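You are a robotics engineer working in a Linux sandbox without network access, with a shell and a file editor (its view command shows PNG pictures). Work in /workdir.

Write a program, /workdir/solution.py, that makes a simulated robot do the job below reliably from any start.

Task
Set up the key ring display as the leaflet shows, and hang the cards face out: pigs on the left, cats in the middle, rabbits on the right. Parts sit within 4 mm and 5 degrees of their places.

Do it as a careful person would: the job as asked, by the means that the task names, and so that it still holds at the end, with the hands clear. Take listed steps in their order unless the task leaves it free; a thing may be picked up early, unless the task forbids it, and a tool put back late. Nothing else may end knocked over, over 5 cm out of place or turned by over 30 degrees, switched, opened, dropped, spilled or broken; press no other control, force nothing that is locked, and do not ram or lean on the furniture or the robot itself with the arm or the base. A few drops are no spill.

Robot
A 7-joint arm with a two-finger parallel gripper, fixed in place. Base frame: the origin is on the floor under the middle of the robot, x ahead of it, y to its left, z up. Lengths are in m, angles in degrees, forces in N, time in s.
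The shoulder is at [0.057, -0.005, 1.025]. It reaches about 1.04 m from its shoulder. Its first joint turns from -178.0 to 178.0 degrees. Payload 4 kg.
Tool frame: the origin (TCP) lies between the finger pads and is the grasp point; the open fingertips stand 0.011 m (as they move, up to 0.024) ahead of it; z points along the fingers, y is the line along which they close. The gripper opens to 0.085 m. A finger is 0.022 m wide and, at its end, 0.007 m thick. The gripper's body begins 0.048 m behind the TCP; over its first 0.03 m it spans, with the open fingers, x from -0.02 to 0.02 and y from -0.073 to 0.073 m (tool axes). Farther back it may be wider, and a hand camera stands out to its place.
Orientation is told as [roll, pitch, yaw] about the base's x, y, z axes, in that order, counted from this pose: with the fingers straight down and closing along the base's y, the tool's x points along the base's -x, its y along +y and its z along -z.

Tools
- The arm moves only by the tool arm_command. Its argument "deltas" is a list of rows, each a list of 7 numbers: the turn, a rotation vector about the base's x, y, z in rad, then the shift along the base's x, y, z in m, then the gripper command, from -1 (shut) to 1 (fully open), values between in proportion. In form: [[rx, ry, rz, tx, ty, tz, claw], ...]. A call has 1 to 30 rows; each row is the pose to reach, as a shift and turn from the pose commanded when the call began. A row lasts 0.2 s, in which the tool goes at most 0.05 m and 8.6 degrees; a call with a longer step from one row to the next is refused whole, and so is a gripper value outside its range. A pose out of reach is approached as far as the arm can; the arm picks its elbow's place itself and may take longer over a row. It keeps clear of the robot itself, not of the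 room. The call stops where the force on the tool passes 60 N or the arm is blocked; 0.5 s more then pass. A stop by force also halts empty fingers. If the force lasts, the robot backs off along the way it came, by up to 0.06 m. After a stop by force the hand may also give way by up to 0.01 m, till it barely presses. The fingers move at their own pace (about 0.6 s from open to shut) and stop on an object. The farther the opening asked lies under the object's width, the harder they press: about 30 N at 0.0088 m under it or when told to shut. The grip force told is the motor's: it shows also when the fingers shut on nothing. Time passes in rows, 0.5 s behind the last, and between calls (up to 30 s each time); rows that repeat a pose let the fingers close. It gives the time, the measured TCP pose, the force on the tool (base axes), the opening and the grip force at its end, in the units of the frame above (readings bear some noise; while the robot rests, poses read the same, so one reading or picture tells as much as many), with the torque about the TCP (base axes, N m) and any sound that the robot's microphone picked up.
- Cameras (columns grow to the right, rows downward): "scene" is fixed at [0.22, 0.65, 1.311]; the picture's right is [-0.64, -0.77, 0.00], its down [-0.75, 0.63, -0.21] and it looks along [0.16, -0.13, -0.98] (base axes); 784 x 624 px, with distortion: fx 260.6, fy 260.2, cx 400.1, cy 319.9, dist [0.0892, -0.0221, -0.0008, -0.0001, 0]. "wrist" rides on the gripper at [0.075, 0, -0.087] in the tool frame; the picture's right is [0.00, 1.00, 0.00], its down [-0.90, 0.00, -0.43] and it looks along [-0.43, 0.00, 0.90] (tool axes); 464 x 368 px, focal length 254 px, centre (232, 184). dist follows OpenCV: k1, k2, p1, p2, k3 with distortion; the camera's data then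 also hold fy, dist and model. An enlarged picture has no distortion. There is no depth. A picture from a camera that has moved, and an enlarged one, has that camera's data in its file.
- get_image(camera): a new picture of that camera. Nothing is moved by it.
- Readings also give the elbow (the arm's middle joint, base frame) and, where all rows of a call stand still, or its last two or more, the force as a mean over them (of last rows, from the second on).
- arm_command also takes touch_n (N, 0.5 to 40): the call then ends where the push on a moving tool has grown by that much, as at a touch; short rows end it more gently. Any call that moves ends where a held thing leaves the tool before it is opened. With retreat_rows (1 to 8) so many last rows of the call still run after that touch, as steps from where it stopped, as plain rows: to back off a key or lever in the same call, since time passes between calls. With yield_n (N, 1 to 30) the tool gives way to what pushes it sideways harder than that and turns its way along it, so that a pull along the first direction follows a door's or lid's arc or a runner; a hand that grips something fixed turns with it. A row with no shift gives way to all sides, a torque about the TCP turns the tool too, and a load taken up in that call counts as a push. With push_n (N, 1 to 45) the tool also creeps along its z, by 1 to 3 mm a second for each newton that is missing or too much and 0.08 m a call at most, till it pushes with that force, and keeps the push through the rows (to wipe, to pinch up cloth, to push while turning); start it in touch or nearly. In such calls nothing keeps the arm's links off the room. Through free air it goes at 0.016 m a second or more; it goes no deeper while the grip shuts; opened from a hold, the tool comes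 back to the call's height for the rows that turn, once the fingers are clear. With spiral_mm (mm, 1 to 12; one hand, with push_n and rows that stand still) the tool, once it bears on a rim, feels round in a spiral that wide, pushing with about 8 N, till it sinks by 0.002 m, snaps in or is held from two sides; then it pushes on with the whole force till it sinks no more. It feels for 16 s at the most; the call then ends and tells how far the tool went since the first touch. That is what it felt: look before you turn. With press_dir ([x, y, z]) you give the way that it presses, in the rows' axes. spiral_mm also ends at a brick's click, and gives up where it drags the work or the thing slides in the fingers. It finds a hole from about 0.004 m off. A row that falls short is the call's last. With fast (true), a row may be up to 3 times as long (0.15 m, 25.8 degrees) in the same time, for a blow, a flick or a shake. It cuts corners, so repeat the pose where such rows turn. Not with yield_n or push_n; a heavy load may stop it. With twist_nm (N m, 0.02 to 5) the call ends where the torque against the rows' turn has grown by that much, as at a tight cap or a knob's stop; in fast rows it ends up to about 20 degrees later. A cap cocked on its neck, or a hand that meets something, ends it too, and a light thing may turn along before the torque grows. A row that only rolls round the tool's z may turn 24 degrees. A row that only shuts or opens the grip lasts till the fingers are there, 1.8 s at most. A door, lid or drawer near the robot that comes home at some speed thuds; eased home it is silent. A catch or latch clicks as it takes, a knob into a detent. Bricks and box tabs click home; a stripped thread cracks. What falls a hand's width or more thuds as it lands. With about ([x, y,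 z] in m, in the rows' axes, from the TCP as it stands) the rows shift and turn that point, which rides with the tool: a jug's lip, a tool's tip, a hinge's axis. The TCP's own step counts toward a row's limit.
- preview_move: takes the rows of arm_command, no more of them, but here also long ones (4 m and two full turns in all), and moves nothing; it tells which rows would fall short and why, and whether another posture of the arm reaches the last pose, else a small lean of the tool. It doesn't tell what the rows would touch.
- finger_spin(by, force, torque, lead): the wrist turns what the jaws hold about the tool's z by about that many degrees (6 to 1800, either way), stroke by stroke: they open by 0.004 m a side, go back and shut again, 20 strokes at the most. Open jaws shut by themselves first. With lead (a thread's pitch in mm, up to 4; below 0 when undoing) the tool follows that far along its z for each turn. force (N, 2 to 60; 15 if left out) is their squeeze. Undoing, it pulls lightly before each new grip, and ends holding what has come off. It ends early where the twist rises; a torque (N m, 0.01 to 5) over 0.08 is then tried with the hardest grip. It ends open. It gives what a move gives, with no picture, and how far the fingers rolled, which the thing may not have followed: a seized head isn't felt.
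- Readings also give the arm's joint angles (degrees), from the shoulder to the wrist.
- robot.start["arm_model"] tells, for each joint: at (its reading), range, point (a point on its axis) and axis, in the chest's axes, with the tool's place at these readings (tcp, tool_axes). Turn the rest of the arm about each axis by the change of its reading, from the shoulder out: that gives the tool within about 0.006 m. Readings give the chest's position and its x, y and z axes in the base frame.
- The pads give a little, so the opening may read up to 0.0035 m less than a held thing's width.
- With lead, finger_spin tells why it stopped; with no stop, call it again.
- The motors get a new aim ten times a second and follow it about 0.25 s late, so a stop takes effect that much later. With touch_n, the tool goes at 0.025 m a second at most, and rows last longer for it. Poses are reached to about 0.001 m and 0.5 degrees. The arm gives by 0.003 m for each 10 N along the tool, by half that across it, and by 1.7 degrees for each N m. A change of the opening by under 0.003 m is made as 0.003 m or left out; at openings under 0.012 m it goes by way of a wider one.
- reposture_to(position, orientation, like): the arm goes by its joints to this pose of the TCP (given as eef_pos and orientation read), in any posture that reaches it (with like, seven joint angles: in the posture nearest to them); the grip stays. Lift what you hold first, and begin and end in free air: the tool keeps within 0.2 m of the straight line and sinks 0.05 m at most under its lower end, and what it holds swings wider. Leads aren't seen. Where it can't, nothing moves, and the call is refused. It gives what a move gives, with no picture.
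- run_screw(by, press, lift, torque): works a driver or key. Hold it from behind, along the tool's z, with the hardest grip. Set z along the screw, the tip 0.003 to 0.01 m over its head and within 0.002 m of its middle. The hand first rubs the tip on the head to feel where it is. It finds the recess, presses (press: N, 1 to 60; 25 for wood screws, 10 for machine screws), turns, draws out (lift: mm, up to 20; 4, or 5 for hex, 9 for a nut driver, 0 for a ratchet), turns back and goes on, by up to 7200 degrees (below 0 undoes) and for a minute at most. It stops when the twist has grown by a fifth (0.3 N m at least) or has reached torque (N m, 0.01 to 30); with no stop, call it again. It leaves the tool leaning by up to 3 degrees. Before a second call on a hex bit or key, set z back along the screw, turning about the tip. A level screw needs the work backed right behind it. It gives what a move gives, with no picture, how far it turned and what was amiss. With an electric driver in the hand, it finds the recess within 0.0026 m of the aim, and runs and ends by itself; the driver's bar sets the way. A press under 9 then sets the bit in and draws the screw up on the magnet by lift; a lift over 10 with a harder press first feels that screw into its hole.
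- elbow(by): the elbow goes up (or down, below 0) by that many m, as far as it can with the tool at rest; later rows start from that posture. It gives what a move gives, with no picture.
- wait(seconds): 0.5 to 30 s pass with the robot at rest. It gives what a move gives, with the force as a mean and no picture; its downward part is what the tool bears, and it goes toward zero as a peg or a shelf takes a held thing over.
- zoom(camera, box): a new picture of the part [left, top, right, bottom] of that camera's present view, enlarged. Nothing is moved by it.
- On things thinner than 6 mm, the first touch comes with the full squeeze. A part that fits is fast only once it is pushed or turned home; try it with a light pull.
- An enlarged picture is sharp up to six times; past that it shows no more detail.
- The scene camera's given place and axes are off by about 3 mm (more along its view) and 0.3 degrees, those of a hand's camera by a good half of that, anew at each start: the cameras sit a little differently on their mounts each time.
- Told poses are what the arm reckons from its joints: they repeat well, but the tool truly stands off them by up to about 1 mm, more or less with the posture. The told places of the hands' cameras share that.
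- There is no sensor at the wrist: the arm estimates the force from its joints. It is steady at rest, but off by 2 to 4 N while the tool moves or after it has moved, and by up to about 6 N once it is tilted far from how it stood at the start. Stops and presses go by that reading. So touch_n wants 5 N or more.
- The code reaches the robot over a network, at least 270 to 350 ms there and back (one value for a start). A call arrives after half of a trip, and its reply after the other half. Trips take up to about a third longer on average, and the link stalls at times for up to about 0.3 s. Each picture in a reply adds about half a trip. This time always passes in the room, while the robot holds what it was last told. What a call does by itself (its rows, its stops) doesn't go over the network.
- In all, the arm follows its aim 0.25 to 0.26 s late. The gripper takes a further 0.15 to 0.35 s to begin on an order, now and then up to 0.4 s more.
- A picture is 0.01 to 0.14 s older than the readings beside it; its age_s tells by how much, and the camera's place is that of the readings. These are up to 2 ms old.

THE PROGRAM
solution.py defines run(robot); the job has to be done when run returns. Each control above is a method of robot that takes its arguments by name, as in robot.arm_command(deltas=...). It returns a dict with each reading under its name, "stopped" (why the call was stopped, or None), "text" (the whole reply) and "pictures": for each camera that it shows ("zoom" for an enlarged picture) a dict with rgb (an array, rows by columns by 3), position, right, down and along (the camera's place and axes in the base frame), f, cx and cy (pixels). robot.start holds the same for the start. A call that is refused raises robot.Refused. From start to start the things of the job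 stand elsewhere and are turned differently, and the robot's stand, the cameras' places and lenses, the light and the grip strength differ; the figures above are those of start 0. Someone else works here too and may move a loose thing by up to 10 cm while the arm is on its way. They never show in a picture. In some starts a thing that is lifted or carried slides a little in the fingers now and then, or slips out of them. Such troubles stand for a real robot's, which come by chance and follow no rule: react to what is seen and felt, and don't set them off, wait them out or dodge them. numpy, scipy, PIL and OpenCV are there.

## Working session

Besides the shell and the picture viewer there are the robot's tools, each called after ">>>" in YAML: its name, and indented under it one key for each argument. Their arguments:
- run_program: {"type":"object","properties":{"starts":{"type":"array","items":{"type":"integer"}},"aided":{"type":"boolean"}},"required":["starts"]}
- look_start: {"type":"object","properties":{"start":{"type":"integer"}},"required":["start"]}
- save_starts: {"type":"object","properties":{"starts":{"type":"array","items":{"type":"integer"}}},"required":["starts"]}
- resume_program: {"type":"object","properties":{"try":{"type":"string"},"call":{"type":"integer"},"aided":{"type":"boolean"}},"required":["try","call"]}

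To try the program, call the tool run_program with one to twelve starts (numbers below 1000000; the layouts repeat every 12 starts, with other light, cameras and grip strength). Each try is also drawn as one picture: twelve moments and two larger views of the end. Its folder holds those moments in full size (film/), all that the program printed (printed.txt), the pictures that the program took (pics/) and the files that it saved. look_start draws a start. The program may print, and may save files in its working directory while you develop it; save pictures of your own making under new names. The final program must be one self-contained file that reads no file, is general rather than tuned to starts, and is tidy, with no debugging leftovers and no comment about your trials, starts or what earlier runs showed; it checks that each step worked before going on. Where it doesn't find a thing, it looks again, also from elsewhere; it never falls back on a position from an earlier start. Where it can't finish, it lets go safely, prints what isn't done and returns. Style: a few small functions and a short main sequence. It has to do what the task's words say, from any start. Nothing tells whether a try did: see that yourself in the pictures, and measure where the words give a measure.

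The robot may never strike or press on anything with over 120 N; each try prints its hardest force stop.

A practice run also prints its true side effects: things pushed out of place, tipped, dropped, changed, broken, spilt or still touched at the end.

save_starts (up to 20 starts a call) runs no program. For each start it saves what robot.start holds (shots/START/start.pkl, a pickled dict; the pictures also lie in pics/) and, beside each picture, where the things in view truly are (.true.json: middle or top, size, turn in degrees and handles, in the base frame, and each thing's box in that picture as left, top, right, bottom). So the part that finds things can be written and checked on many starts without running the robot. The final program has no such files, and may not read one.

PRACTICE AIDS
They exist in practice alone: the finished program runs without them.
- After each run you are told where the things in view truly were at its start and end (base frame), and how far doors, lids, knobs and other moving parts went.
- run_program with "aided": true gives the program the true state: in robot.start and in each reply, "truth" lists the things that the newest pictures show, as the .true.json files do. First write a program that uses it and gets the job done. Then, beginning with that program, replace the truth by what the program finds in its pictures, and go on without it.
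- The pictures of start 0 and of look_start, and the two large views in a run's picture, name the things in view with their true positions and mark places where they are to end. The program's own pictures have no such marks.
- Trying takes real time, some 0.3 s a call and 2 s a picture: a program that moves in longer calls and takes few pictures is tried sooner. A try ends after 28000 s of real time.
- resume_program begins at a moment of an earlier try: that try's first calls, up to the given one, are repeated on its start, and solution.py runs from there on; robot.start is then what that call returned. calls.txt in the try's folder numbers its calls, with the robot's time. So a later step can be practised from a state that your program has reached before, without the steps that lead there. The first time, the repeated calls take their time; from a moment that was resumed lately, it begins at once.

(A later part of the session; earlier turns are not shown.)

```bash
cd /workdir && wc -l src/*.py && ls runs | tail -12
```

```text
06:35 run 068 = normal aided 35..44
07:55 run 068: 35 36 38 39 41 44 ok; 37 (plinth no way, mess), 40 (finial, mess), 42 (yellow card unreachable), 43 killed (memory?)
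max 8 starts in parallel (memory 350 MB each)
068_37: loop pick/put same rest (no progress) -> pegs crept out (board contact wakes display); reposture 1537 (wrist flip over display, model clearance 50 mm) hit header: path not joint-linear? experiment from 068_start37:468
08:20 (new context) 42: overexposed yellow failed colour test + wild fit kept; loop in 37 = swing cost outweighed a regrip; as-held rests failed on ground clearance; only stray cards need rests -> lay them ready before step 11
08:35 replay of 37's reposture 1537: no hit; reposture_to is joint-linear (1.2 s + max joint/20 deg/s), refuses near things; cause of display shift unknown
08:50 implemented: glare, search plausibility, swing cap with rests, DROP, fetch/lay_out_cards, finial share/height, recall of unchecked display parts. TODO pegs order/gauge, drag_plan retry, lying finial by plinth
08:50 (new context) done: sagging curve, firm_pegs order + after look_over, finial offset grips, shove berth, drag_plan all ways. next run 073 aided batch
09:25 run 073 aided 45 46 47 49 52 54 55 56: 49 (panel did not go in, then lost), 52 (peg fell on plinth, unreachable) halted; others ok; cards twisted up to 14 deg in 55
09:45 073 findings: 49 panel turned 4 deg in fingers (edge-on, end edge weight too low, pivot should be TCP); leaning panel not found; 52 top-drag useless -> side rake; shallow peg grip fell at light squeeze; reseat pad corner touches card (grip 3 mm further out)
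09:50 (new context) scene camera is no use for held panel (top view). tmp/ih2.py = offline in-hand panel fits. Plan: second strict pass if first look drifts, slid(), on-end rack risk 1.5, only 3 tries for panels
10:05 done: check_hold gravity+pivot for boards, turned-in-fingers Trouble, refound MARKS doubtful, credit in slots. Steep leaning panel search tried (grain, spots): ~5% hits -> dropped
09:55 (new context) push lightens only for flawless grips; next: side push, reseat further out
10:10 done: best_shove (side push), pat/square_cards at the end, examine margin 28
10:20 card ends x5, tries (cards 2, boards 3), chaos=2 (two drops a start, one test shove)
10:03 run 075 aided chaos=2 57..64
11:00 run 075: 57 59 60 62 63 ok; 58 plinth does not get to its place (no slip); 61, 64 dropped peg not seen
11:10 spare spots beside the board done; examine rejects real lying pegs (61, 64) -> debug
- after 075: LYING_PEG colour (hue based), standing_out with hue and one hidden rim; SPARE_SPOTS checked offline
   184 src/a_geometry.py
   101 src/b_kinematics.py
   208 src/c_motion.py
   107 src/d_shapes.py
   145 src/e_kit.py
   313 src/f_vision.py
   219 src/g_bench.py
   114 src/h_camera.py
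   375 src/i_plan.py
   408 src/j_look.py
   368 src/k_handle.py
   111 src/l_job.py
  2653 total
075_start62
075_start63
075_start64
076_start65
077_start65
077_start66
077_start67
077_start68
077_start69
077_start70
077_start71
077_start72
```

```bash
cd /workdir && cat src/g_bench.py && cat tmp/nw3.py && cat dev/build.py
```

```text
# ---------------------------------------------------------------- finding things on the bench

WORK_AREA = box(1120, (-215, 380), 2000)
FLUSH, LEANING = 0.7, 12
PEG_RIMS = MM * np.array([[((0, y, 19 * s), (0, y, 32 * s)) for y in (-2, 0, 2)] for s in (-1, 1)]
                         + [[((0, 2 * s, z), (0, 7 * s, z)) for z in (-17, 0, 17)] for s in (-1, 1)])


def lowest(shape, poses):
    """The height of the lowest corner at each pose."""
    return apply(poses[..., None, :, :] @ shape.boxes, CORNERS)[..., 2].min((-1, -2))


def within(region, points):
    return (np.abs(apply(inv(region), points)) < 1).all(-1)


def all_boxes(things, part="boxes"):
    return np.concatenate([NO_BOXES] + [getattr(thing, part) for thing in things])


def best_few(poses, scores, count):
    """The best poses that differ from each other."""
    poses, kept = poses[np.argsort(-scores)], []
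    while len(poses) and len(kept) < count:
        kept.append(poses[0])
        distance, angle = apart(poses, poses[0])
        poses = poses[(distance > 0.015) | (angle > 25)]
    return np.array(kept)


def patches(view, colour, least, join, wanted, count=800):
    """Rays through the patches of a colour, most of them near a patch's middle; gaps of join pixels are closed."""
    mask = cv2.morphologyEx(np.uint8(view.map(colour, 2) > least), cv2.MORPH_CLOSE, np.ones((join, join)))
    _, labels, stats, middles = cv2.connectedComponentsWithStats(mask)
    rows, columns = np.nonzero(labels)
    pixels, labels = np.stack([columns, rows], 1), labels[rows, columns]
    chance = wanted(view.rays(pixels)) / np.sqrt(stats[labels, cv2.CC_STAT_AREA])
    if not chance.any():
        return np.zeros((0, 3))
    drawn = rng.choice(len(pixels), count, p=chance / chance.sum())
    middles = middles[labels[drawn]]
    return view.rays(middles + (pixels[drawn] - middles) * rng.uniform(0, 1, (count, 1)) ** 2)


def tilts(kind):
    """The degrees of tilt with which a kind of thing is looked for, in turn."""
    return [LEANING] * 2 if kind in CARDS else [FLUSH, FLUSH if kind in (LEAFLET, PLINTH, *PACKING) else LEANING]


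def account_for(thing, views):
    """Take what a thing hides in these views as out of sight, and its colour as explained; on a holder or the plinth,
    that colour may still be a part's that lies there."""
    own = thing.kind.colour
    for view in views:
        view.screen(thing.screens, afresh=False)
        for colour in {own, "white" if thing.kind in CARDS else lying(thing.kind).colour}:
            view.spend(colour, thing.boxes, 0.08 if thing.kind in (PLINTH, *PACKING) else -0.2)


def standing_out(poses, views):
    """For pegs at these poses: how much darker or redder they are than what lies past their ends and sides, at the
    least; one of the four may be hidden. The shadow at the foot of a block looks like a peg in all but this."""
    total, count = np.zeros((2, len(poses), len(PEG_RIMS)))
    for view in views:
        _, index, seen = view.project(poses @ turn(Z, heading(origin(inv(poses) @ view.camera))), PEG_RIMS.reshape(-1, 3))
        tone = view.features[2].take(index) - 0.02 * np.clip(view.features[0].take(index), -60, -20)
        tone, seen = tone.reshape(-1, 4, 3, 2), seen.reshape(-1, 4, 3, 2).all(3)
        total += (np.minimum(tone[..., 1] - tone[..., 0], 0.5) * seen).sum(2)
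        count += seen.sum(2)
    return (total / (count + 0.5) + 0.2 * (count == 0) * (np.count_nonzero(count, 1) == 3)[:, None]).min(1)


class Bench:
    """What is known of the bench: the frame of the kit's board, the things on and around it, the part that each
    finished step has placed, and the tool poses at which something has failed."""

    def __init__(self, frame):
        self.frame, self.things, self.placed, self.failures = frame, [], {}, []

    def all(self, kind):
        return [thing for thing in self.things if thing.kind is kind]

    def one(self, kind):
        if not self.all(kind):
            raise Trouble(f"the {kind.shape.name} is not to be seen")
        return self.all(kind)[0]

    def boxes(self, *without, part="boxes"):
        return all_boxes([thing for thing in self.things if thing not in without], part)

    def loose(self, kinds):
        return [thing for thing in self.things if thing.kind in kinds and thing not in self.placed.values()]

    def ground(self):
        return self.frame @ [BOARD, TABLE]

    def obstacles(self, *without):
        return np.concatenate([self.ground(), self.frame @ WALLS, self.boxes(*without)])

    def reframe(self):
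        """Set the frame of the board by its holders, if they stand as packed."""
        seen, packed = origin(np.array([self.one(kind).pose for kind in PACKING])), origin(np.array(list(PACKING.values())))
        twist = turn(Z, heading(seen[1:].mean(0) - seen[0]) - heading(packed[1:].mean(0) - packed[0]))
        frame = shift(seen.mean(0)) @ twist @ shift(-packed.mean(0))
        if norm(apply(frame, packed) - seen, axis=1).max() < 6 * MM:
            self.frame = frame

    def display(self):
        """The broad parts of the display so far, and all of them as one thing."""
        broad = {step: part for step, part in self.placed.items() if step.kind in (PLINTH, POST, PANEL, HEADER)}
        shape = joined(*[(step.kind.shape, step.pose) for step in broad])
        return broad.values(), Thing(Kind(shape, "red wood", 1, [EYE], least=(0.45, 0, 0)), level(self.one(PLINTH).pose))

    def stand(self, T):
        """Take the display to stand at this pose, with all its parts in their places."""
        for step, part in self.placed.items():
            part.pose = T @ step.rest

    def homes(self, kind):
        """The poses in which a kind of part is packed."""
        if kind in LAID_OUT:
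            return self.frame @ np.reshape(LAID_OUT[kind], (-1, 4, 4))
        holder, poses, _ = SLOTS[kind]
        return self.one(holder).pose @ poses @ (at(y=-3.3) @ turn(X, 6) if kind in CARDS else EYE)

    def blocks(self, without=None):
        return all_boxes([thing for thing in self.things if thing.kind in (PLINTH, *PACKING) and thing.kind is not without])

    def floor(self):
        """The boxes that things can lie on."""
        return np.concatenate([self.ground(), self.blocks()])

    def buried(self, kind, poses):
        """At which poses a thing would have its middle within a holder or the plinth, where only a peg finds room."""
        return within(at(z=-4) @ self.blocks(kind), origin(poses)).any(0)

    def holds(self, points):
        """Which points are on the part of the bench where things may lie."""
        behind = [within(thing.pose @ box(440, (0, 400), 1000), points) for thing in self.all(LEAFLET)]
        return within(self.frame @ WORK_AREA, points) & ~np.any(behind, 0)

    def floor_points(self):
        """A grid of points just over all on which things may lie."""
        eye = origin(self.frame) + 20 * Z
        ways = origin(self.frame @ products(at(x=np.arange(-550, 551, 22)), at(y=np.arange(-180, 331, 22)))) - eye
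        points = eye + ways * entering(eye, ways, self.floor())[:, None] + 5 * MM * Z
        return points[self.holds(points)]

    def bears(self, thing):
        """Whether a thing rests on something, and is not sunk into the bench."""
        over, beside = (clearance(thing.boxes[None], boxes)[0] for boxes in (self.ground(), self.boxes(thing)))
        return over > -6.5 * MM and min(over, beside) < 6.5 * MM

    def credit(self, thing, views):
        """By how much the views, each by itself, bear a thing out better than they must. One that cuts into others
        where they have no place for it needs more."""
        cuts = clearance(thing.boxes[None], self.boxes(thing))[0] < -6 * MM and not place_of(self, thing).mouths
        shares = [best_fit(thing.kind, thing.pose, [view], leeway(1, 1, 1, 1), searching=False)[1][0] for view in views]
        return np.mean(shares) - (0.75 if cuts else 0.58) - (not self.bears(thing))

    def guesses(self, kind, view, tilt):
        """Poses in which a thing would lie, give or take some degrees of tilt, where the view shows its colour."""
        def reach(rays, height):
            return view.eye + rays * ((height - view.eye[2]) / rays[:, 2])[:, None]

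        rays = np.concatenate([patches(view, lying(kind).colour, *rule, lambda rays: self.holds(reach(rays, self.frame[2, 3])))
                               for rule in ((0.1, 7), (0.05, 55))])
        tilts = turn(X, rng.standard_t(3, len(rays)) * tilt) @ turn(Y, rng.standard_t(3, len(rays)) * tilt / 2)
        poses = turn(Z, rng.uniform(0, 360, len(rays))) @ tilts @ rng.choice(kind.lies, len(rays))
        heights = view.eye[2] + rays[:, 2] * np.minimum(entering(view.eye, rays, self.floor()), 2)
        lifts = -lowest(kind.shape, poses)
        tops = lifts * (kind in (POST, PANEL))
        poses[:, :3, 3] = reach(rays, heights + lifts + tops) - tops[:, None] * Z
        return poses

    def search(self, kind, views, tilt=FLUSH, hints=NO_BOXES):
        """Look all over the views for one more thing of a kind."""
        poses = self.homes(kind) if kind is LEAFLET else np.concatenate([self.guesses(kind, view, tilt) for view in views])
        if not len(poses):
            return None

        def bonus(poses):
            return 3 * len(views) * standing_out(poses, views) if kind is PEG else -99 * self.buried(kind, poses)

        look = lying(kind)
        poses = np.concatenate([hints, best_few(poses, match(look.shape, poses, views, 4 * MM) + bonus(poses), 10)])
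        poses, scores = climb(look.shape, poses, views, leeway(tilt, 10, 10, 4 + tilt / 4))
        poses = best_few(poses, scores + bonus(poses), max(8 // len(kind.alike), 1) if tilt > FLUSH else 1)
        found = fit(look, products(poses, kind.alike), views, leeway(tilt / 2, 3, 3, 2))
        if found is None or not within(self.frame @ box(1400, 1000, (-40, 250)), origin(found)):
            return None
        return settled(kind, found) if bonus(found[None])[0] >= 0.24 * len(views) * (kind is PEG) else None

    def missing(self):
        return [kind for kind in KINDS if len(self.all(kind)) < kind.count]

    def add(self, thing, views):
        self.things.append(thing)
        account_for(thing, views)

    def seek(self, views, kinds=KINDS):
        """Add the missing things that the views show, flush on what bears them or else leaning. Gives those things."""
        count = len(self.things)
        for kind in kinds:
            for tilt in tilts(kind) * kind.count:
                if kind in self.missing() and (found := self.search(kind, views, tilt)) is not None:
                    self.add(Thing(kind, found, kind in MARKS), views)
        return self.things[count:]

    def find(self, kind, starts, views, spread):
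        """Add a thing of this kind at each of the starts where the views show one."""
        for start in starts[np.argsort(-match(kind.shape, starts, views, 2 * MM))]:
            if len(self.all(kind)) < kind.count and agreement(kind, start, views)[1] > 0.5 * kind.least[1]:
                found = fit(kind, [start] * 2, views, spread)
                if found is not None:
                    self.add(Thing(kind, settled(kind, found), kind is HEADER or kind in MARKS and bool(self.placed)), views)


exec(open('/workdir/dev/lib.py').read())
h=state('077_start69',330); B=h.bench
print([(t.kind.shape.name,bf(B,t.pose)) for t in B.things if t.kind in (RACK,HEADER)])
B.things.remove(B.loose([PANEL])[0]); B.one(RACK).pose=B.frame@PACKING[RACK]; B.one(HEADER).pose=B.frame@at(-295,18.5,32)
def show(T): t=Thing(PANEL,T); return '%s cr %.2f'%(bf(B,T),B.credit(t,V))
for n in (142,209,219):
    kind,start,best,axes,V=fitdata('077_start69',n)
    for v in V: v.screen(NO_BOXES)
    for o in B.things: account_for(o,V)
    for tilt in tilts(PANEL):
        T=B.search(PANEL,V,tilt,start[None]); print(n,tilt,T is not None and show(T))
for a in (270,344,405,470):
    V=wides('077_start69',h,a,a+28)[:4]
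    for o in B.things: account_for(o,V)
    found=B.seek(V,[PANEL]); print(a,len(V),[bf(B,t.pose) for t in found])
    for t in found: B.things.remove(t)
p=Thing(PANEL,best); B.things.append(p); pl=h.plan_pick([p],[located(B,STEPS[4])]); print(pl and (pl[1].width,pl[1].flaw,pl[4]),place_of(B,p).depth)
"""python dev/build.py [final] [key=value ..]   from=RUNDIR:CALL resumes"""
import sys,glob,re
src=''.join(open(f).read() for f in sorted(glob.glob('/workdir/src/*.py')))
if 'final' in sys.argv: src=re.sub(r'\n *FITLOG\(.*','',src)
else:
    cfg={a.split('=')[0]:a.split('=')[1] for a in sys.argv[1:]}; cfg={k:int(v) if v.lstrip('-').isdigit() else v for k,v in cfg.items()}
    if 'from' in cfg:
        r,c=cfg.pop('from').split(':'); cfg.update(state=glob.glob(f'/workdir/runs/{r}*/state/{c}.pkl')[0]); cfg.setdefault('call',int(c)); cfg.setdefault('skip',1)
    src+='\nCFG = %r\n'%cfg+open('/workdir/dev/hooks.py').read()
    if 'exp' in cfg: src+=open(f'/workdir/dev/{cfg["exp"]}.py').read()
compile(src,'solution.py','exec'); open('/workdir/solution.py','w').write(src)
```

```bash
cd /workdir && cat src/j_look.py
```

```text
# ---------------------------------------------------------------- looking

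UNKNOWN = np.array([box(1000, 500, (0, 110)), box(1300, (200, 450), (0, 280))])
DISPLAY_FRONT = products(at(x=np.arange(-120, 121, 60)), at(z=np.arange(0, 241, 60)), at(y=-50))
PEG_TIP = np.array([((2.4, y, 25), Z) for y in (-1.5, -0.5, 0.5, 1.5)]
                   + [((0, 3.94 * s, z), s * Y) for s in (-1, 1) for z in (13, 17, 21)])


def surface_of(thing, most=60):
    """Some points on a thing, and the normals times areas that go with them."""
    spots = thing.kind.shape.spots
    spots = spots[rng.permutation(len(spots))[:most]]
    return apply(thing.pose, spots[:, 0]), spots[:, 1] @ thing.pose[:3, :3].T


def lettering(header, view):
    """How much the view looks like the text "little charms", upright on the front of a header at this pose."""
    x, z = np.meshgrid(np.arange(-80, 80.1, 1), np.arange(-20, 20.1, 1))
    points = np.stack([x, np.full(x.shape, -7.5), z], -1).reshape(-1, 3) * MM
    seen = view.sees(HEADER.shape, header, points).reshape(x.shape)
    letters, ascenders, gap = np.abs(z) < 6, np.abs(z - 10.5) < 2, (np.abs(z) < 6) & (np.abs(x + 16) < 4)
    if seen[letters].mean() < 0.4 or unit(origin(header) - view.eye) @ header[:3, 1] < 0.25:
        return 0
    light = view.features[2].take(view.project(header[None], points)[1][0]).reshape(x.shape)
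    ink = seen & (light > np.percentile(light[seen], 35) + 0.25)

    def inked(zone):
        return ink[zone].sum() / max(seen[zone].sum(), 1)

    upright = 2 * (inked(ascenders) - inked(ascenders[::-1, ::-1])) - inked(gap) + inked(gap[::-1, ::-1])
    return inked(letters) + upright - 3 * max(inked(z > 15), inked(z < -15)) - 0.05


def legibility(kind, T, view):
    """How clearly the view shows the marks of a part at this pose: 0 where they would be out of sight."""
    if kind is HEADER:
        return lettering(T, view)
    *_, share, strength, length = edge_misses(MARKS[kind][1], T, view, 0.6 * MM)
    return length @ (strength * np.exp(-share ** 2) - 0.3) / (length.sum() + 30)


class Lookout:
    """Keeps what is known of the bench up to date, with the hand's camera."""

    def __init__(self, arm):
        self.arm, self.camera, self.bench, self.surveys = arm, HandCamera(arm), Bench(AHEAD), 0

    def obstacles(self):
        return self.bench.obstacles(self.arm.held)

    def close_up(self, thing, points=None):
        return self.camera.close_up(thing.corners if points is None else points, self.bench.boxes(thing, part="screens"))

    def best_views(self, tools, points, areas, least_room):
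        """Those of these tool poses from which a surface shows, the best first."""
        arm, screens = self.arm, self.bench.boxes(self.arm.held, part="screens")
        worth = -0.1 * efforts(tools[:, None], self.obstacles())[1].min(1) - np.array([0.3, 0.001]) @ apart(tools, arm.tool)
        room = clearance(tools[:, None] @ arm.boxes(), np.concatenate([self.obstacles(), STAND]))
        possible = np.isfinite(worth) & (room >= least_room)
        sight = np.array([self.camera.sight(tool, points, areas, np.concatenate([screens, tool @ arm.screens()]))
                          for tool in tools[possible]])
        order = np.argsort(-worth[possible] - sight / sight.max(initial=0.01))
        return tools[possible][order[sight[order] > 0.03]]

    def visit(self, points, areas, unlike=(), count=400):
        """Go to where a surface shows well, from another side than in any views given. Gives whether there is such a place."""
        ways = unit(unit(rng.normal(size=(count, 3)) * [1, 1, 0]) - Z * np.tan(rng.uniform(0.5, 1.5, (count, 1))))
        distances = np.maximum(1.3 * np.ptp(points, axis=0).max(), 0.17) + rng.uniform(0, 0.12, (count, 1))
        tools = self.camera.aimed(points.mean(0), ways, distances, rng.normal(size=(count, 3)))
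        for view in unlike:
            tools = tools[unit(origin(tools @ self.camera.lens) - points.mean(0)) @ unit(view.eye - points.mean(0)) < 0.85]
        return any(self.arm.reach(tool, self.obstacles()) for tool in self.best_views(tools, points, areas, 0.03)[:5])

    def examine(self, thing):
        """Look for a thing anew in close views from two sides, however it may lie. Where it isn't there after all,
        it is struck off. Gives whether it is kept."""
        bench, kind, views = self.bench, thing.kind, []
        for _ in range(2):
            if self.visit(*surface_of(thing), views):
                views.append(self.close_up(thing, np.concatenate(thing.corners + CORNERS[:, None] * 0.028)))
        if not views:
            return True
        bench.things.remove(thing)
        for other in bench.things:
            account_for(other, views)
        found = [Thing(kind, T) for tilt in tilts(kind) if (T := bench.search(kind, views, tilt, thing.pose[None])) is not None]
        credits = [bench.credit(other, views) for other in found]
        if max(credits, default=0) > 0:
            thing.pose, thing.doubtful = found[np.argmax(credits)].pose, kind in MARKS
            bench.things.append(thing)
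        return thing in bench.things

    def gather(self, views):
        """Add the missing things that the views show and a close look bears out."""
        for _ in range(3):
            if all([self.examine(thing) for thing in self.bench.seek(views) if thing.kind in GRIPS]):
                break

    def sight(self, thing, views, mm):
        """Add a close view of a thing from here to the views, and set its pose by them. Gives how far it has moved,
        or inf where it had to be looked for anew."""
        views.append(self.close_up(thing))
        with suppress(Trouble):
            moved = refit(thing, views, mm)
            if agreement(thing.kind, thing.pose, views[-1:])[0] > (0.45 if moved < 8 * MM else 0.65) and self.bench.bears(thing):
                return moved
        views.clear()
        if not self.examine(thing):
            raise Trouble(f"the {thing.kind.shape.name} has been moved")
        return np.inf

    def inspect(self, thing, mm):
        """Look closely at a thing from where it shows well."""
        self.visit(*surface_of(thing))
        self.sight(thing, [], mm)

    def read(self, thing):
        """Look at the two sides of a part that may bear its marks till they show, to tell which way round it is."""
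        kind, views, (points, areas) = thing.kind, [], surface_of(thing, 999)
        normal = thing.pose[:3, :3] @ MARKS[kind][0]
        for side in sorted((normal, -normal), key=lambda side: side @ (origin(thing.pose) - SHOULDER)):
            on_side = unit(areas) @ side > 0.9
            if thing.doubtful and self.visit(points[on_side], areas[on_side]) and self.sight(thing, views, 3) < np.inf:
                scores = np.array([[legibility(kind, T, view) for view in views] for T in thing.pose @ kind.alike])
                best = scores.sum(1).argmax()
                thing.pose, thing.doubtful = thing.pose @ kind.alike[best], scores[best, -1] < 0.3

    def check_store(self, thing):
        """Take a round thing that stands in its holder to be where the holder is seen to have it: being large, the
        holder shows better how far off it is. Gives whether the thing is such a one."""
        place = place_of(self.bench, thing)
        if place.base is not PEG_BLOCK:
            return False
        refit(self.bench.one(PEG_BLOCK), [self.close_up(self.bench.one(PEG_BLOCK))], 3)
        thing.pose = located(self.bench, place.drawn).turned_like(thing.pose)
        return True

    def check_hold(self):
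        """See how the held thing sits in the fingers. A board shows little more than its top edge, and is taken to
        have sunk and turned about the pads only. Gives how far it has moved."""
        arm, thing, handling = self.arm, self.arm.held, HANDLING[self.arm.held.kind]
        close = handling.doubt * np.repeat([np.radians(1), MM], 3)
        wider = np.array([np.append(close[:3] * [1, 5, 1], [4 * MM, close[4], 4 * MM]),
                          np.append(np.minimum(30 * close[:3], [0.05, 0.17, 0.05]), [0.01, MM, 0.01])])
        pivot, way = thing.pose, origin(thing.pose) - origin(arm.tool @ self.camera.lens)
        if thing.kind in (PANEL, HEADER):
            pivot, way, wider = arm.tool @ at(z=12), -Z, wider * [0.3, 1, 0.3, 0.15, 0.7, 1]
        hold, axes = inv(pivot) @ thing.pose, facing(way, np.cross(arm.tool[:3, 1], way))[:3, :3]
        hinged = Thing(replace(thing.kind, shape=joined((thing.kind.shape, hold))), pivot)
        moved = track(hinged, hinged.kind, [self.close_up(thing)], [close, *wider], axes, handling.share)
        thing.pose = hinged.pose @ hold
        arm.take(thing)
        return moved

    def peek(self, holder, point, out, count=200):
        """Shift the hand till it has a good view of a mouth from another side, and take that view."""
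        across = facing(out, X + 0.3 * Y + 0.1 * Z, origin(holder.pose @ shift(point)))
        ring = origin(across @ SPINS[::2] @ at(x=13, z=1))
        steps = np.clip(rng.normal(size=(count, 6)), -1.3, 1.3) * rng.uniform(0.3, 1, (count, 1)) * np.repeat([0.22, 0.05], 3)
        ways = nudged(self.arm.tool, steps[:, None] * np.linspace([0], [1], 11))
        room = clearance((ways[:, 1:, None] @ self.arm.boxes()).reshape(count, -1, 4, 4), self.obstacles(), 9 * MM)
        rays = unit(origin(ways[:, [0, -1]] @ self.camera.lens) - origin(across))
        parallax = norm(rays[:, 0] - rays[:, 1], axis=1) * (room > 8 * MM)
        tools = ways[parallax > min(0.2, 0.4 * parallax.max()), -1]
        for tool in self.best_views(tools, ring, np.tile(out, (len(ring), 1)), 8 * MM) if len(tools) else []:
            if np.abs(reaching(tool, self.arm.joints) - self.arm.joints).max() < 25:
                self.arm.line(tool)
                break
        return self.close_up(holder, apply(across, CORNERS * [0.04, 0.04, 0]))

    def follow(self, point, mm=2.5):
        """See from here where the display stands. Where it tips, it is taken to have shifted as it has at the point."""
        parts, whole = self.bench.display()
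        local = inv(whole.pose) @ shift(point)
        views = [self.camera.close_up(whole.corners, self.bench.boxes(*parts, part="screens"))]
        with suppress(Hidden):
            track(whole, in_sight(whole, views), views, [slack(whole.kind, mm) * k for k in (1, 2, 4)], enough=0.6)
            self.bench.stand(shift(origin(whole.pose @ local) - origin(level(whole.pose) @ local)) @ level(whole.pose))

    def follow_place(self, place):
        """Move a place in the display along with the display."""
        if place.drawn in STEPS:
            self.follow(origin(place.pose))
            place.pose = located(self.bench, place.drawn).pose

    def check_mouths(self, place):
        """Look at the mouths of a place from two sides, and move the place to where they are."""
        start = self.arm.tool
        self.follow_place(place)
        for holder, point in place.mouths:
            views = [self.close_up(holder), self.peek(holder, point, place.out)]
            self.arm.go(start)
            with suppress(Trouble if holder.kind is POST else Hidden):
                refit(holder, views, 1.3)
            place.pose = located(self.bench, place.drawn).pose

    def gauge(self, peg, place):
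        """Find a peg in the display by its dark tip. Gives how far it is out of its hole, or None if the tip is hidden."""
        peg.pose = place.rest
        view = self.close_up(peg)
        tip, outward = np.swapaxes(PEG_TIP @ facing(Z, -origin(inv(peg.pose) @ view.camera))[:3, :3].T, 0, 1)
        if not view.project(place.pose @ sagging(np.array([0, 3.0])), (tip + 1.5 * outward) * MM)[2].all():
            return None
        out, aside = np.reshape(np.meshgrid(np.arange(-0.6, 5.7, 0.1), np.arange(-6, 6.1, 0.5)), (2, -1))
        poses = place.pose @ sagging(out, aside)
        scores = darkness(view, poses, tip, outward)
        FITLOG(PEG, peg.pose, poses[scores.argmax()], [view], np.array([scores.max(), out[scores.argmax()]]), True, peg.pose[:3, :3])
        if scores.max() < 0.15:
            raise Trouble("a peg is not in its hole")
        peg.pose = poses[scores.argmax()]
        return out[scores.argmax()] * MM

    def looseness(self, steps):
        """How far the pegs of these steps are out of their holes, as far as three places show them."""
        outs = dict.fromkeys(steps)
        for _ in range(3):
            unseen = [step for step in steps if outs[step] is None]
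            if unseen:
                tips = np.array([located(self.bench, step).rest @ at(z=25) for step in unseen])
                self.visit(origin(tips), unit(tips[:, :3, 1] + tips[:, :3, 2]))
                self.follow(origin(tips).mean(0))
                outs.update({step: self.gauge(self.bench.placed[step], located(self.bench, step)) for step in unseen})
        return {step: out or 0 for step, out in outs.items()}

    def twists(self, steps):
        """See how the cards of these steps hang. Gives by how many degrees each is turned from the front."""
        self.follow(origin(located(self.bench, steps[0]).pose))
        twists = {}
        for step in steps:
            card = self.bench.placed[step]
            with suppress(Hidden):
                refit(card, [self.close_up(card)], 3)
            twists[step] = abs(heading((inv(located(self.bench, step).pose) @ card.pose)[:3, 0]))
        return twists

    def face_display(self):
        """Go to where the front of the display shows well. Gives whether there is such a place."""
        front = self.bench.one(PLINTH).pose @ DISPLAY_FRONT
        return self.visit(origin(front), -front[:, :3, 1])

    def check_seat(self, thing, place):
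        """See that a thing which has been let go at a place has stayed there."""
        thing.pose = landing(thing.kind, place.pose)
        if not place.mouths:
            self.inspect(thing, 6)
            return
        self.follow_place(place)
        thing.pose = place.rest
        if thing.kind is PEG and place.drawn in STEPS:
            self.gauge(thing, place)
            return
        refit(thing, [self.close_up(thing)], 2)
        if not place.has(thing):
            raise Trouble(f"the {thing.kind.shape.name} does not sit right")

    def overlook(self, middle):
        """Go to where the bench shows round so many mm right of its middle, each time a little differently.
        Gives whether there is a way."""
        spread = np.linspace(0.5 * min(self.surveys, 1), 1.5, 40)
        a, b, up, yaw, tilt = rng.normal(size=(5, 40)) * np.array([[40], [50], [15], [25], [8]]) * spread
        eyes = self.bench.frame @ at(middle + a, b - 110, 480 + up) @ turn(Z, 90 + yaw) @ turn(Y, tilt - 30) @ turn(X, 180)
        tools, obstacles = eyes @ shift(-origin(self.camera.lens)), np.concatenate([self.obstacles(), self.bench.frame @ UNKNOWN])
        return any(self.arm.reach(tool, obstacles) for tool in tools[efforts(tools[:, None])[1].min(1) < 2][:8])

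    def find_board(self):
        """Find the kit's board with the scene camera, or else with the hand's."""
        frame = board_frame(self.arm.robot.get_image(camera="scene")["pictures"]["scene"])
        for middle in (0, 150, -150):
            if frame is None and self.overlook(middle):
                frame = board_frame(self.camera.wide_picture())
        if frame is None:
            raise Trouble("the kit is not to be seen")
        self.bench.frame = level(frame)

    def survey(self):
        """Take pictures of the whole bench, and of the display from its front."""
        arm, bench = self.arm, self.bench
        if not arm.held:
            arm.fingers(OPEN)
        pictures = [self.camera.wide_picture() for middle in (380, 80, -250) if self.overlook(middle)]
        if not pictures:
            raise Trouble("the arm found no way to look at the bench")
        if self.camera.white is None:
            self.camera.calibrate(white_of([picture["rgb"] for picture in pictures]))
        if len(bench.placed) > 3 and self.face_display():
            pictures.append(self.camera.wide_picture())
        self.surveys += 1
        return [self.camera.view(picture, arm.screens()) for picture in pictures]

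    def confirm(self, thing, views):
        """Whether a known thing is still where it was, as far as the views can tell."""
        for view in views:
            view.screen(self.bench.boxes(thing, self.arm.held, part="screens"))
        trial = replace(thing)
        try:
            return (agreement(thing.kind, thing.pose, views)[2] < 0.02
                    or refit(trial, views, 2) < 5 * MM and slid(thing.kind, trial.pose, views) is trial.pose)
        except Trouble as trouble:
            return isinstance(trouble, Hidden)

    def still_there(self, step):
        """Whether a close look shows the part of a step in the display."""
        part = self.bench.placed[step]
        for _ in range(2):
            try:
                self.visit(*surface_of(part))
                self.check_seat(part, located(self.bench, step))
                return True
            except Trouble:
                part.pose = located(self.bench, step).rest
        return False

    def check_display(self, views):
        """Find the display again, and strike off the parts that have left it: any that holds no later one, and
        that the views don't bear out."""
        bench, (parts, whole) = self.bench, self.bench.display()
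        for view in views:
            view.screen(bench.boxes(*parts, self.arm.held, part="screens"))
        starts = [whole.pose] * 2
        if agreement(whole.kind, whole.pose, views)[0] < 0.5:
            starts += [T for T in [bench.search(PLINTH, views) for _ in range(3)] if T is not None]
        found = fit(whole.kind, starts, views, slack(whole.kind, 4))
        bench.stand(level(whole.pose if found is None else found))
        for step in reversed(STEPS[1:]):
            if step in bench.placed and not any(earlier is step for later in bench.placed for earlier, _ in later.mouths):
                part = bench.placed[step]
                for view in views:
                    view.screen(bench.boxes(part, self.arm.held, part="screens"))
                edges, colour, share = agreement(part.kind, part.pose, views)
                if not (min(edges, colour) > 0.6 and share > 0.05 or self.still_there(step)):
                    bench.things.remove(bench.placed.pop(step))

    def verify(self, things):
        """Strike off those of these things that a close look does not bear out."""
        for thing in things:
            with suppress(Trouble):
                self.inspect(thing, 3)

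    def recall(self, views):
        """Go through the known things that the views don't bear out, or that were left in the display unchecked. A
        part gets a close look; what parts may cover stays where it was, unless it shows clearly elsewhere."""
        bench = self.bench
        for thing in bench.loose(KINDS):
            if thing is self.arm.held or place_of(bench, thing).drawn not in STEPS and self.confirm(thing, views):
                continue
            if thing.kind in GRIPS:
                self.verify([thing])
            elif (found := bench.search(thing.kind, views, FLUSH, thing.pose[None])) is not None:
                if agreement(thing.kind, found, views)[0] > agreement(thing.kind, thing.pose, views)[0] + 0.15:
                    thing.pose = found

    def take_stock(self, views):
        """Keep the things that are still there, and find the others: first where they belong, then anywhere."""
        bench = self.bench
        self.recall(views)
        known, bench.things = bench.things, []
        for view in views:
            view.screen(NO_BOXES)
        for thing in known:
            bench.add(thing, views * (thing is not self.arm.held))
        for spread, kind in itertools.product((leeway(0.1, 1, 4, 2), leeway(0.1, 3, 10, 6)), PACKING):
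            bench.find(kind, bench.homes(kind), views, spread)
        bench.seek(views, PACKING)
        bench.reframe()
        self.arm.brink = bench.frame @ at(y=-110)
        for kind in (HEADER, PANEL, POST, PEG, *CARDS, FINIAL):
            bench.find(kind, bench.homes(kind), views, leeway(2 if kind in CARDS else 1, 1, 2, 1))
        for kind in bench.missing():
            if bench.placed and kind in GRIPS:
                bench.find(kind, np.array([place.rest for place in places_for(bench, kind, STEPS)]), views, slack(kind, 3))
        self.verify([thing for thing in bench.loose(GRIPS) if known and thing not in known])
        self.gather(views)

    def rummage(self, views):
        """Look for what is missing in the patches of the bench that the views show worst, the largest first."""
        bench, points = self.bench, self.bench.floor_points()
        unseen = 1 / (1 + sum(view.project(EYE[None], points)[2][0] for view in views)) ** 3
        near = norm(points[:, None] - points, axis=2) < 0.12
        for _ in range(4):
            patch = near[(near @ unseen).argmax()]
            if bench.missing() and self.visit(points[patch], unseen[patch, None] * Z):
                view = self.camera.view(self.camera.wide_picture(), self.arm.screens())
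                for thing in bench.things:
                    account_for(thing, [view])
                self.gather([view])
            unseen[patch] *= 0.01

    def look_over(self):
        """Find all things on the bench, from more places if need be, and see which steps are done."""
        bench = self.bench
        if not bench.things:
            self.find_board()
        views = self.survey()
        if len(bench.placed) == 1:
            bench.placed.clear()
        if bench.placed:
            self.check_display(views)
        self.take_stock(views)
        bench.placed[STEPS[0]] = bench.one(PLINTH)
        if bench.missing() and bench.one(LEAFLET):
            self.rummage(views)
        for step in STEPS[1:]:
            for thing in bench.all(step.kind):
                if thing not in (self.arm.held, *bench.placed.values()) and located(bench, step).has(thing):
                    bench.placed.setdefault(step, thing)
        bench.stand(level(bench.one(PLINTH).pose))
```

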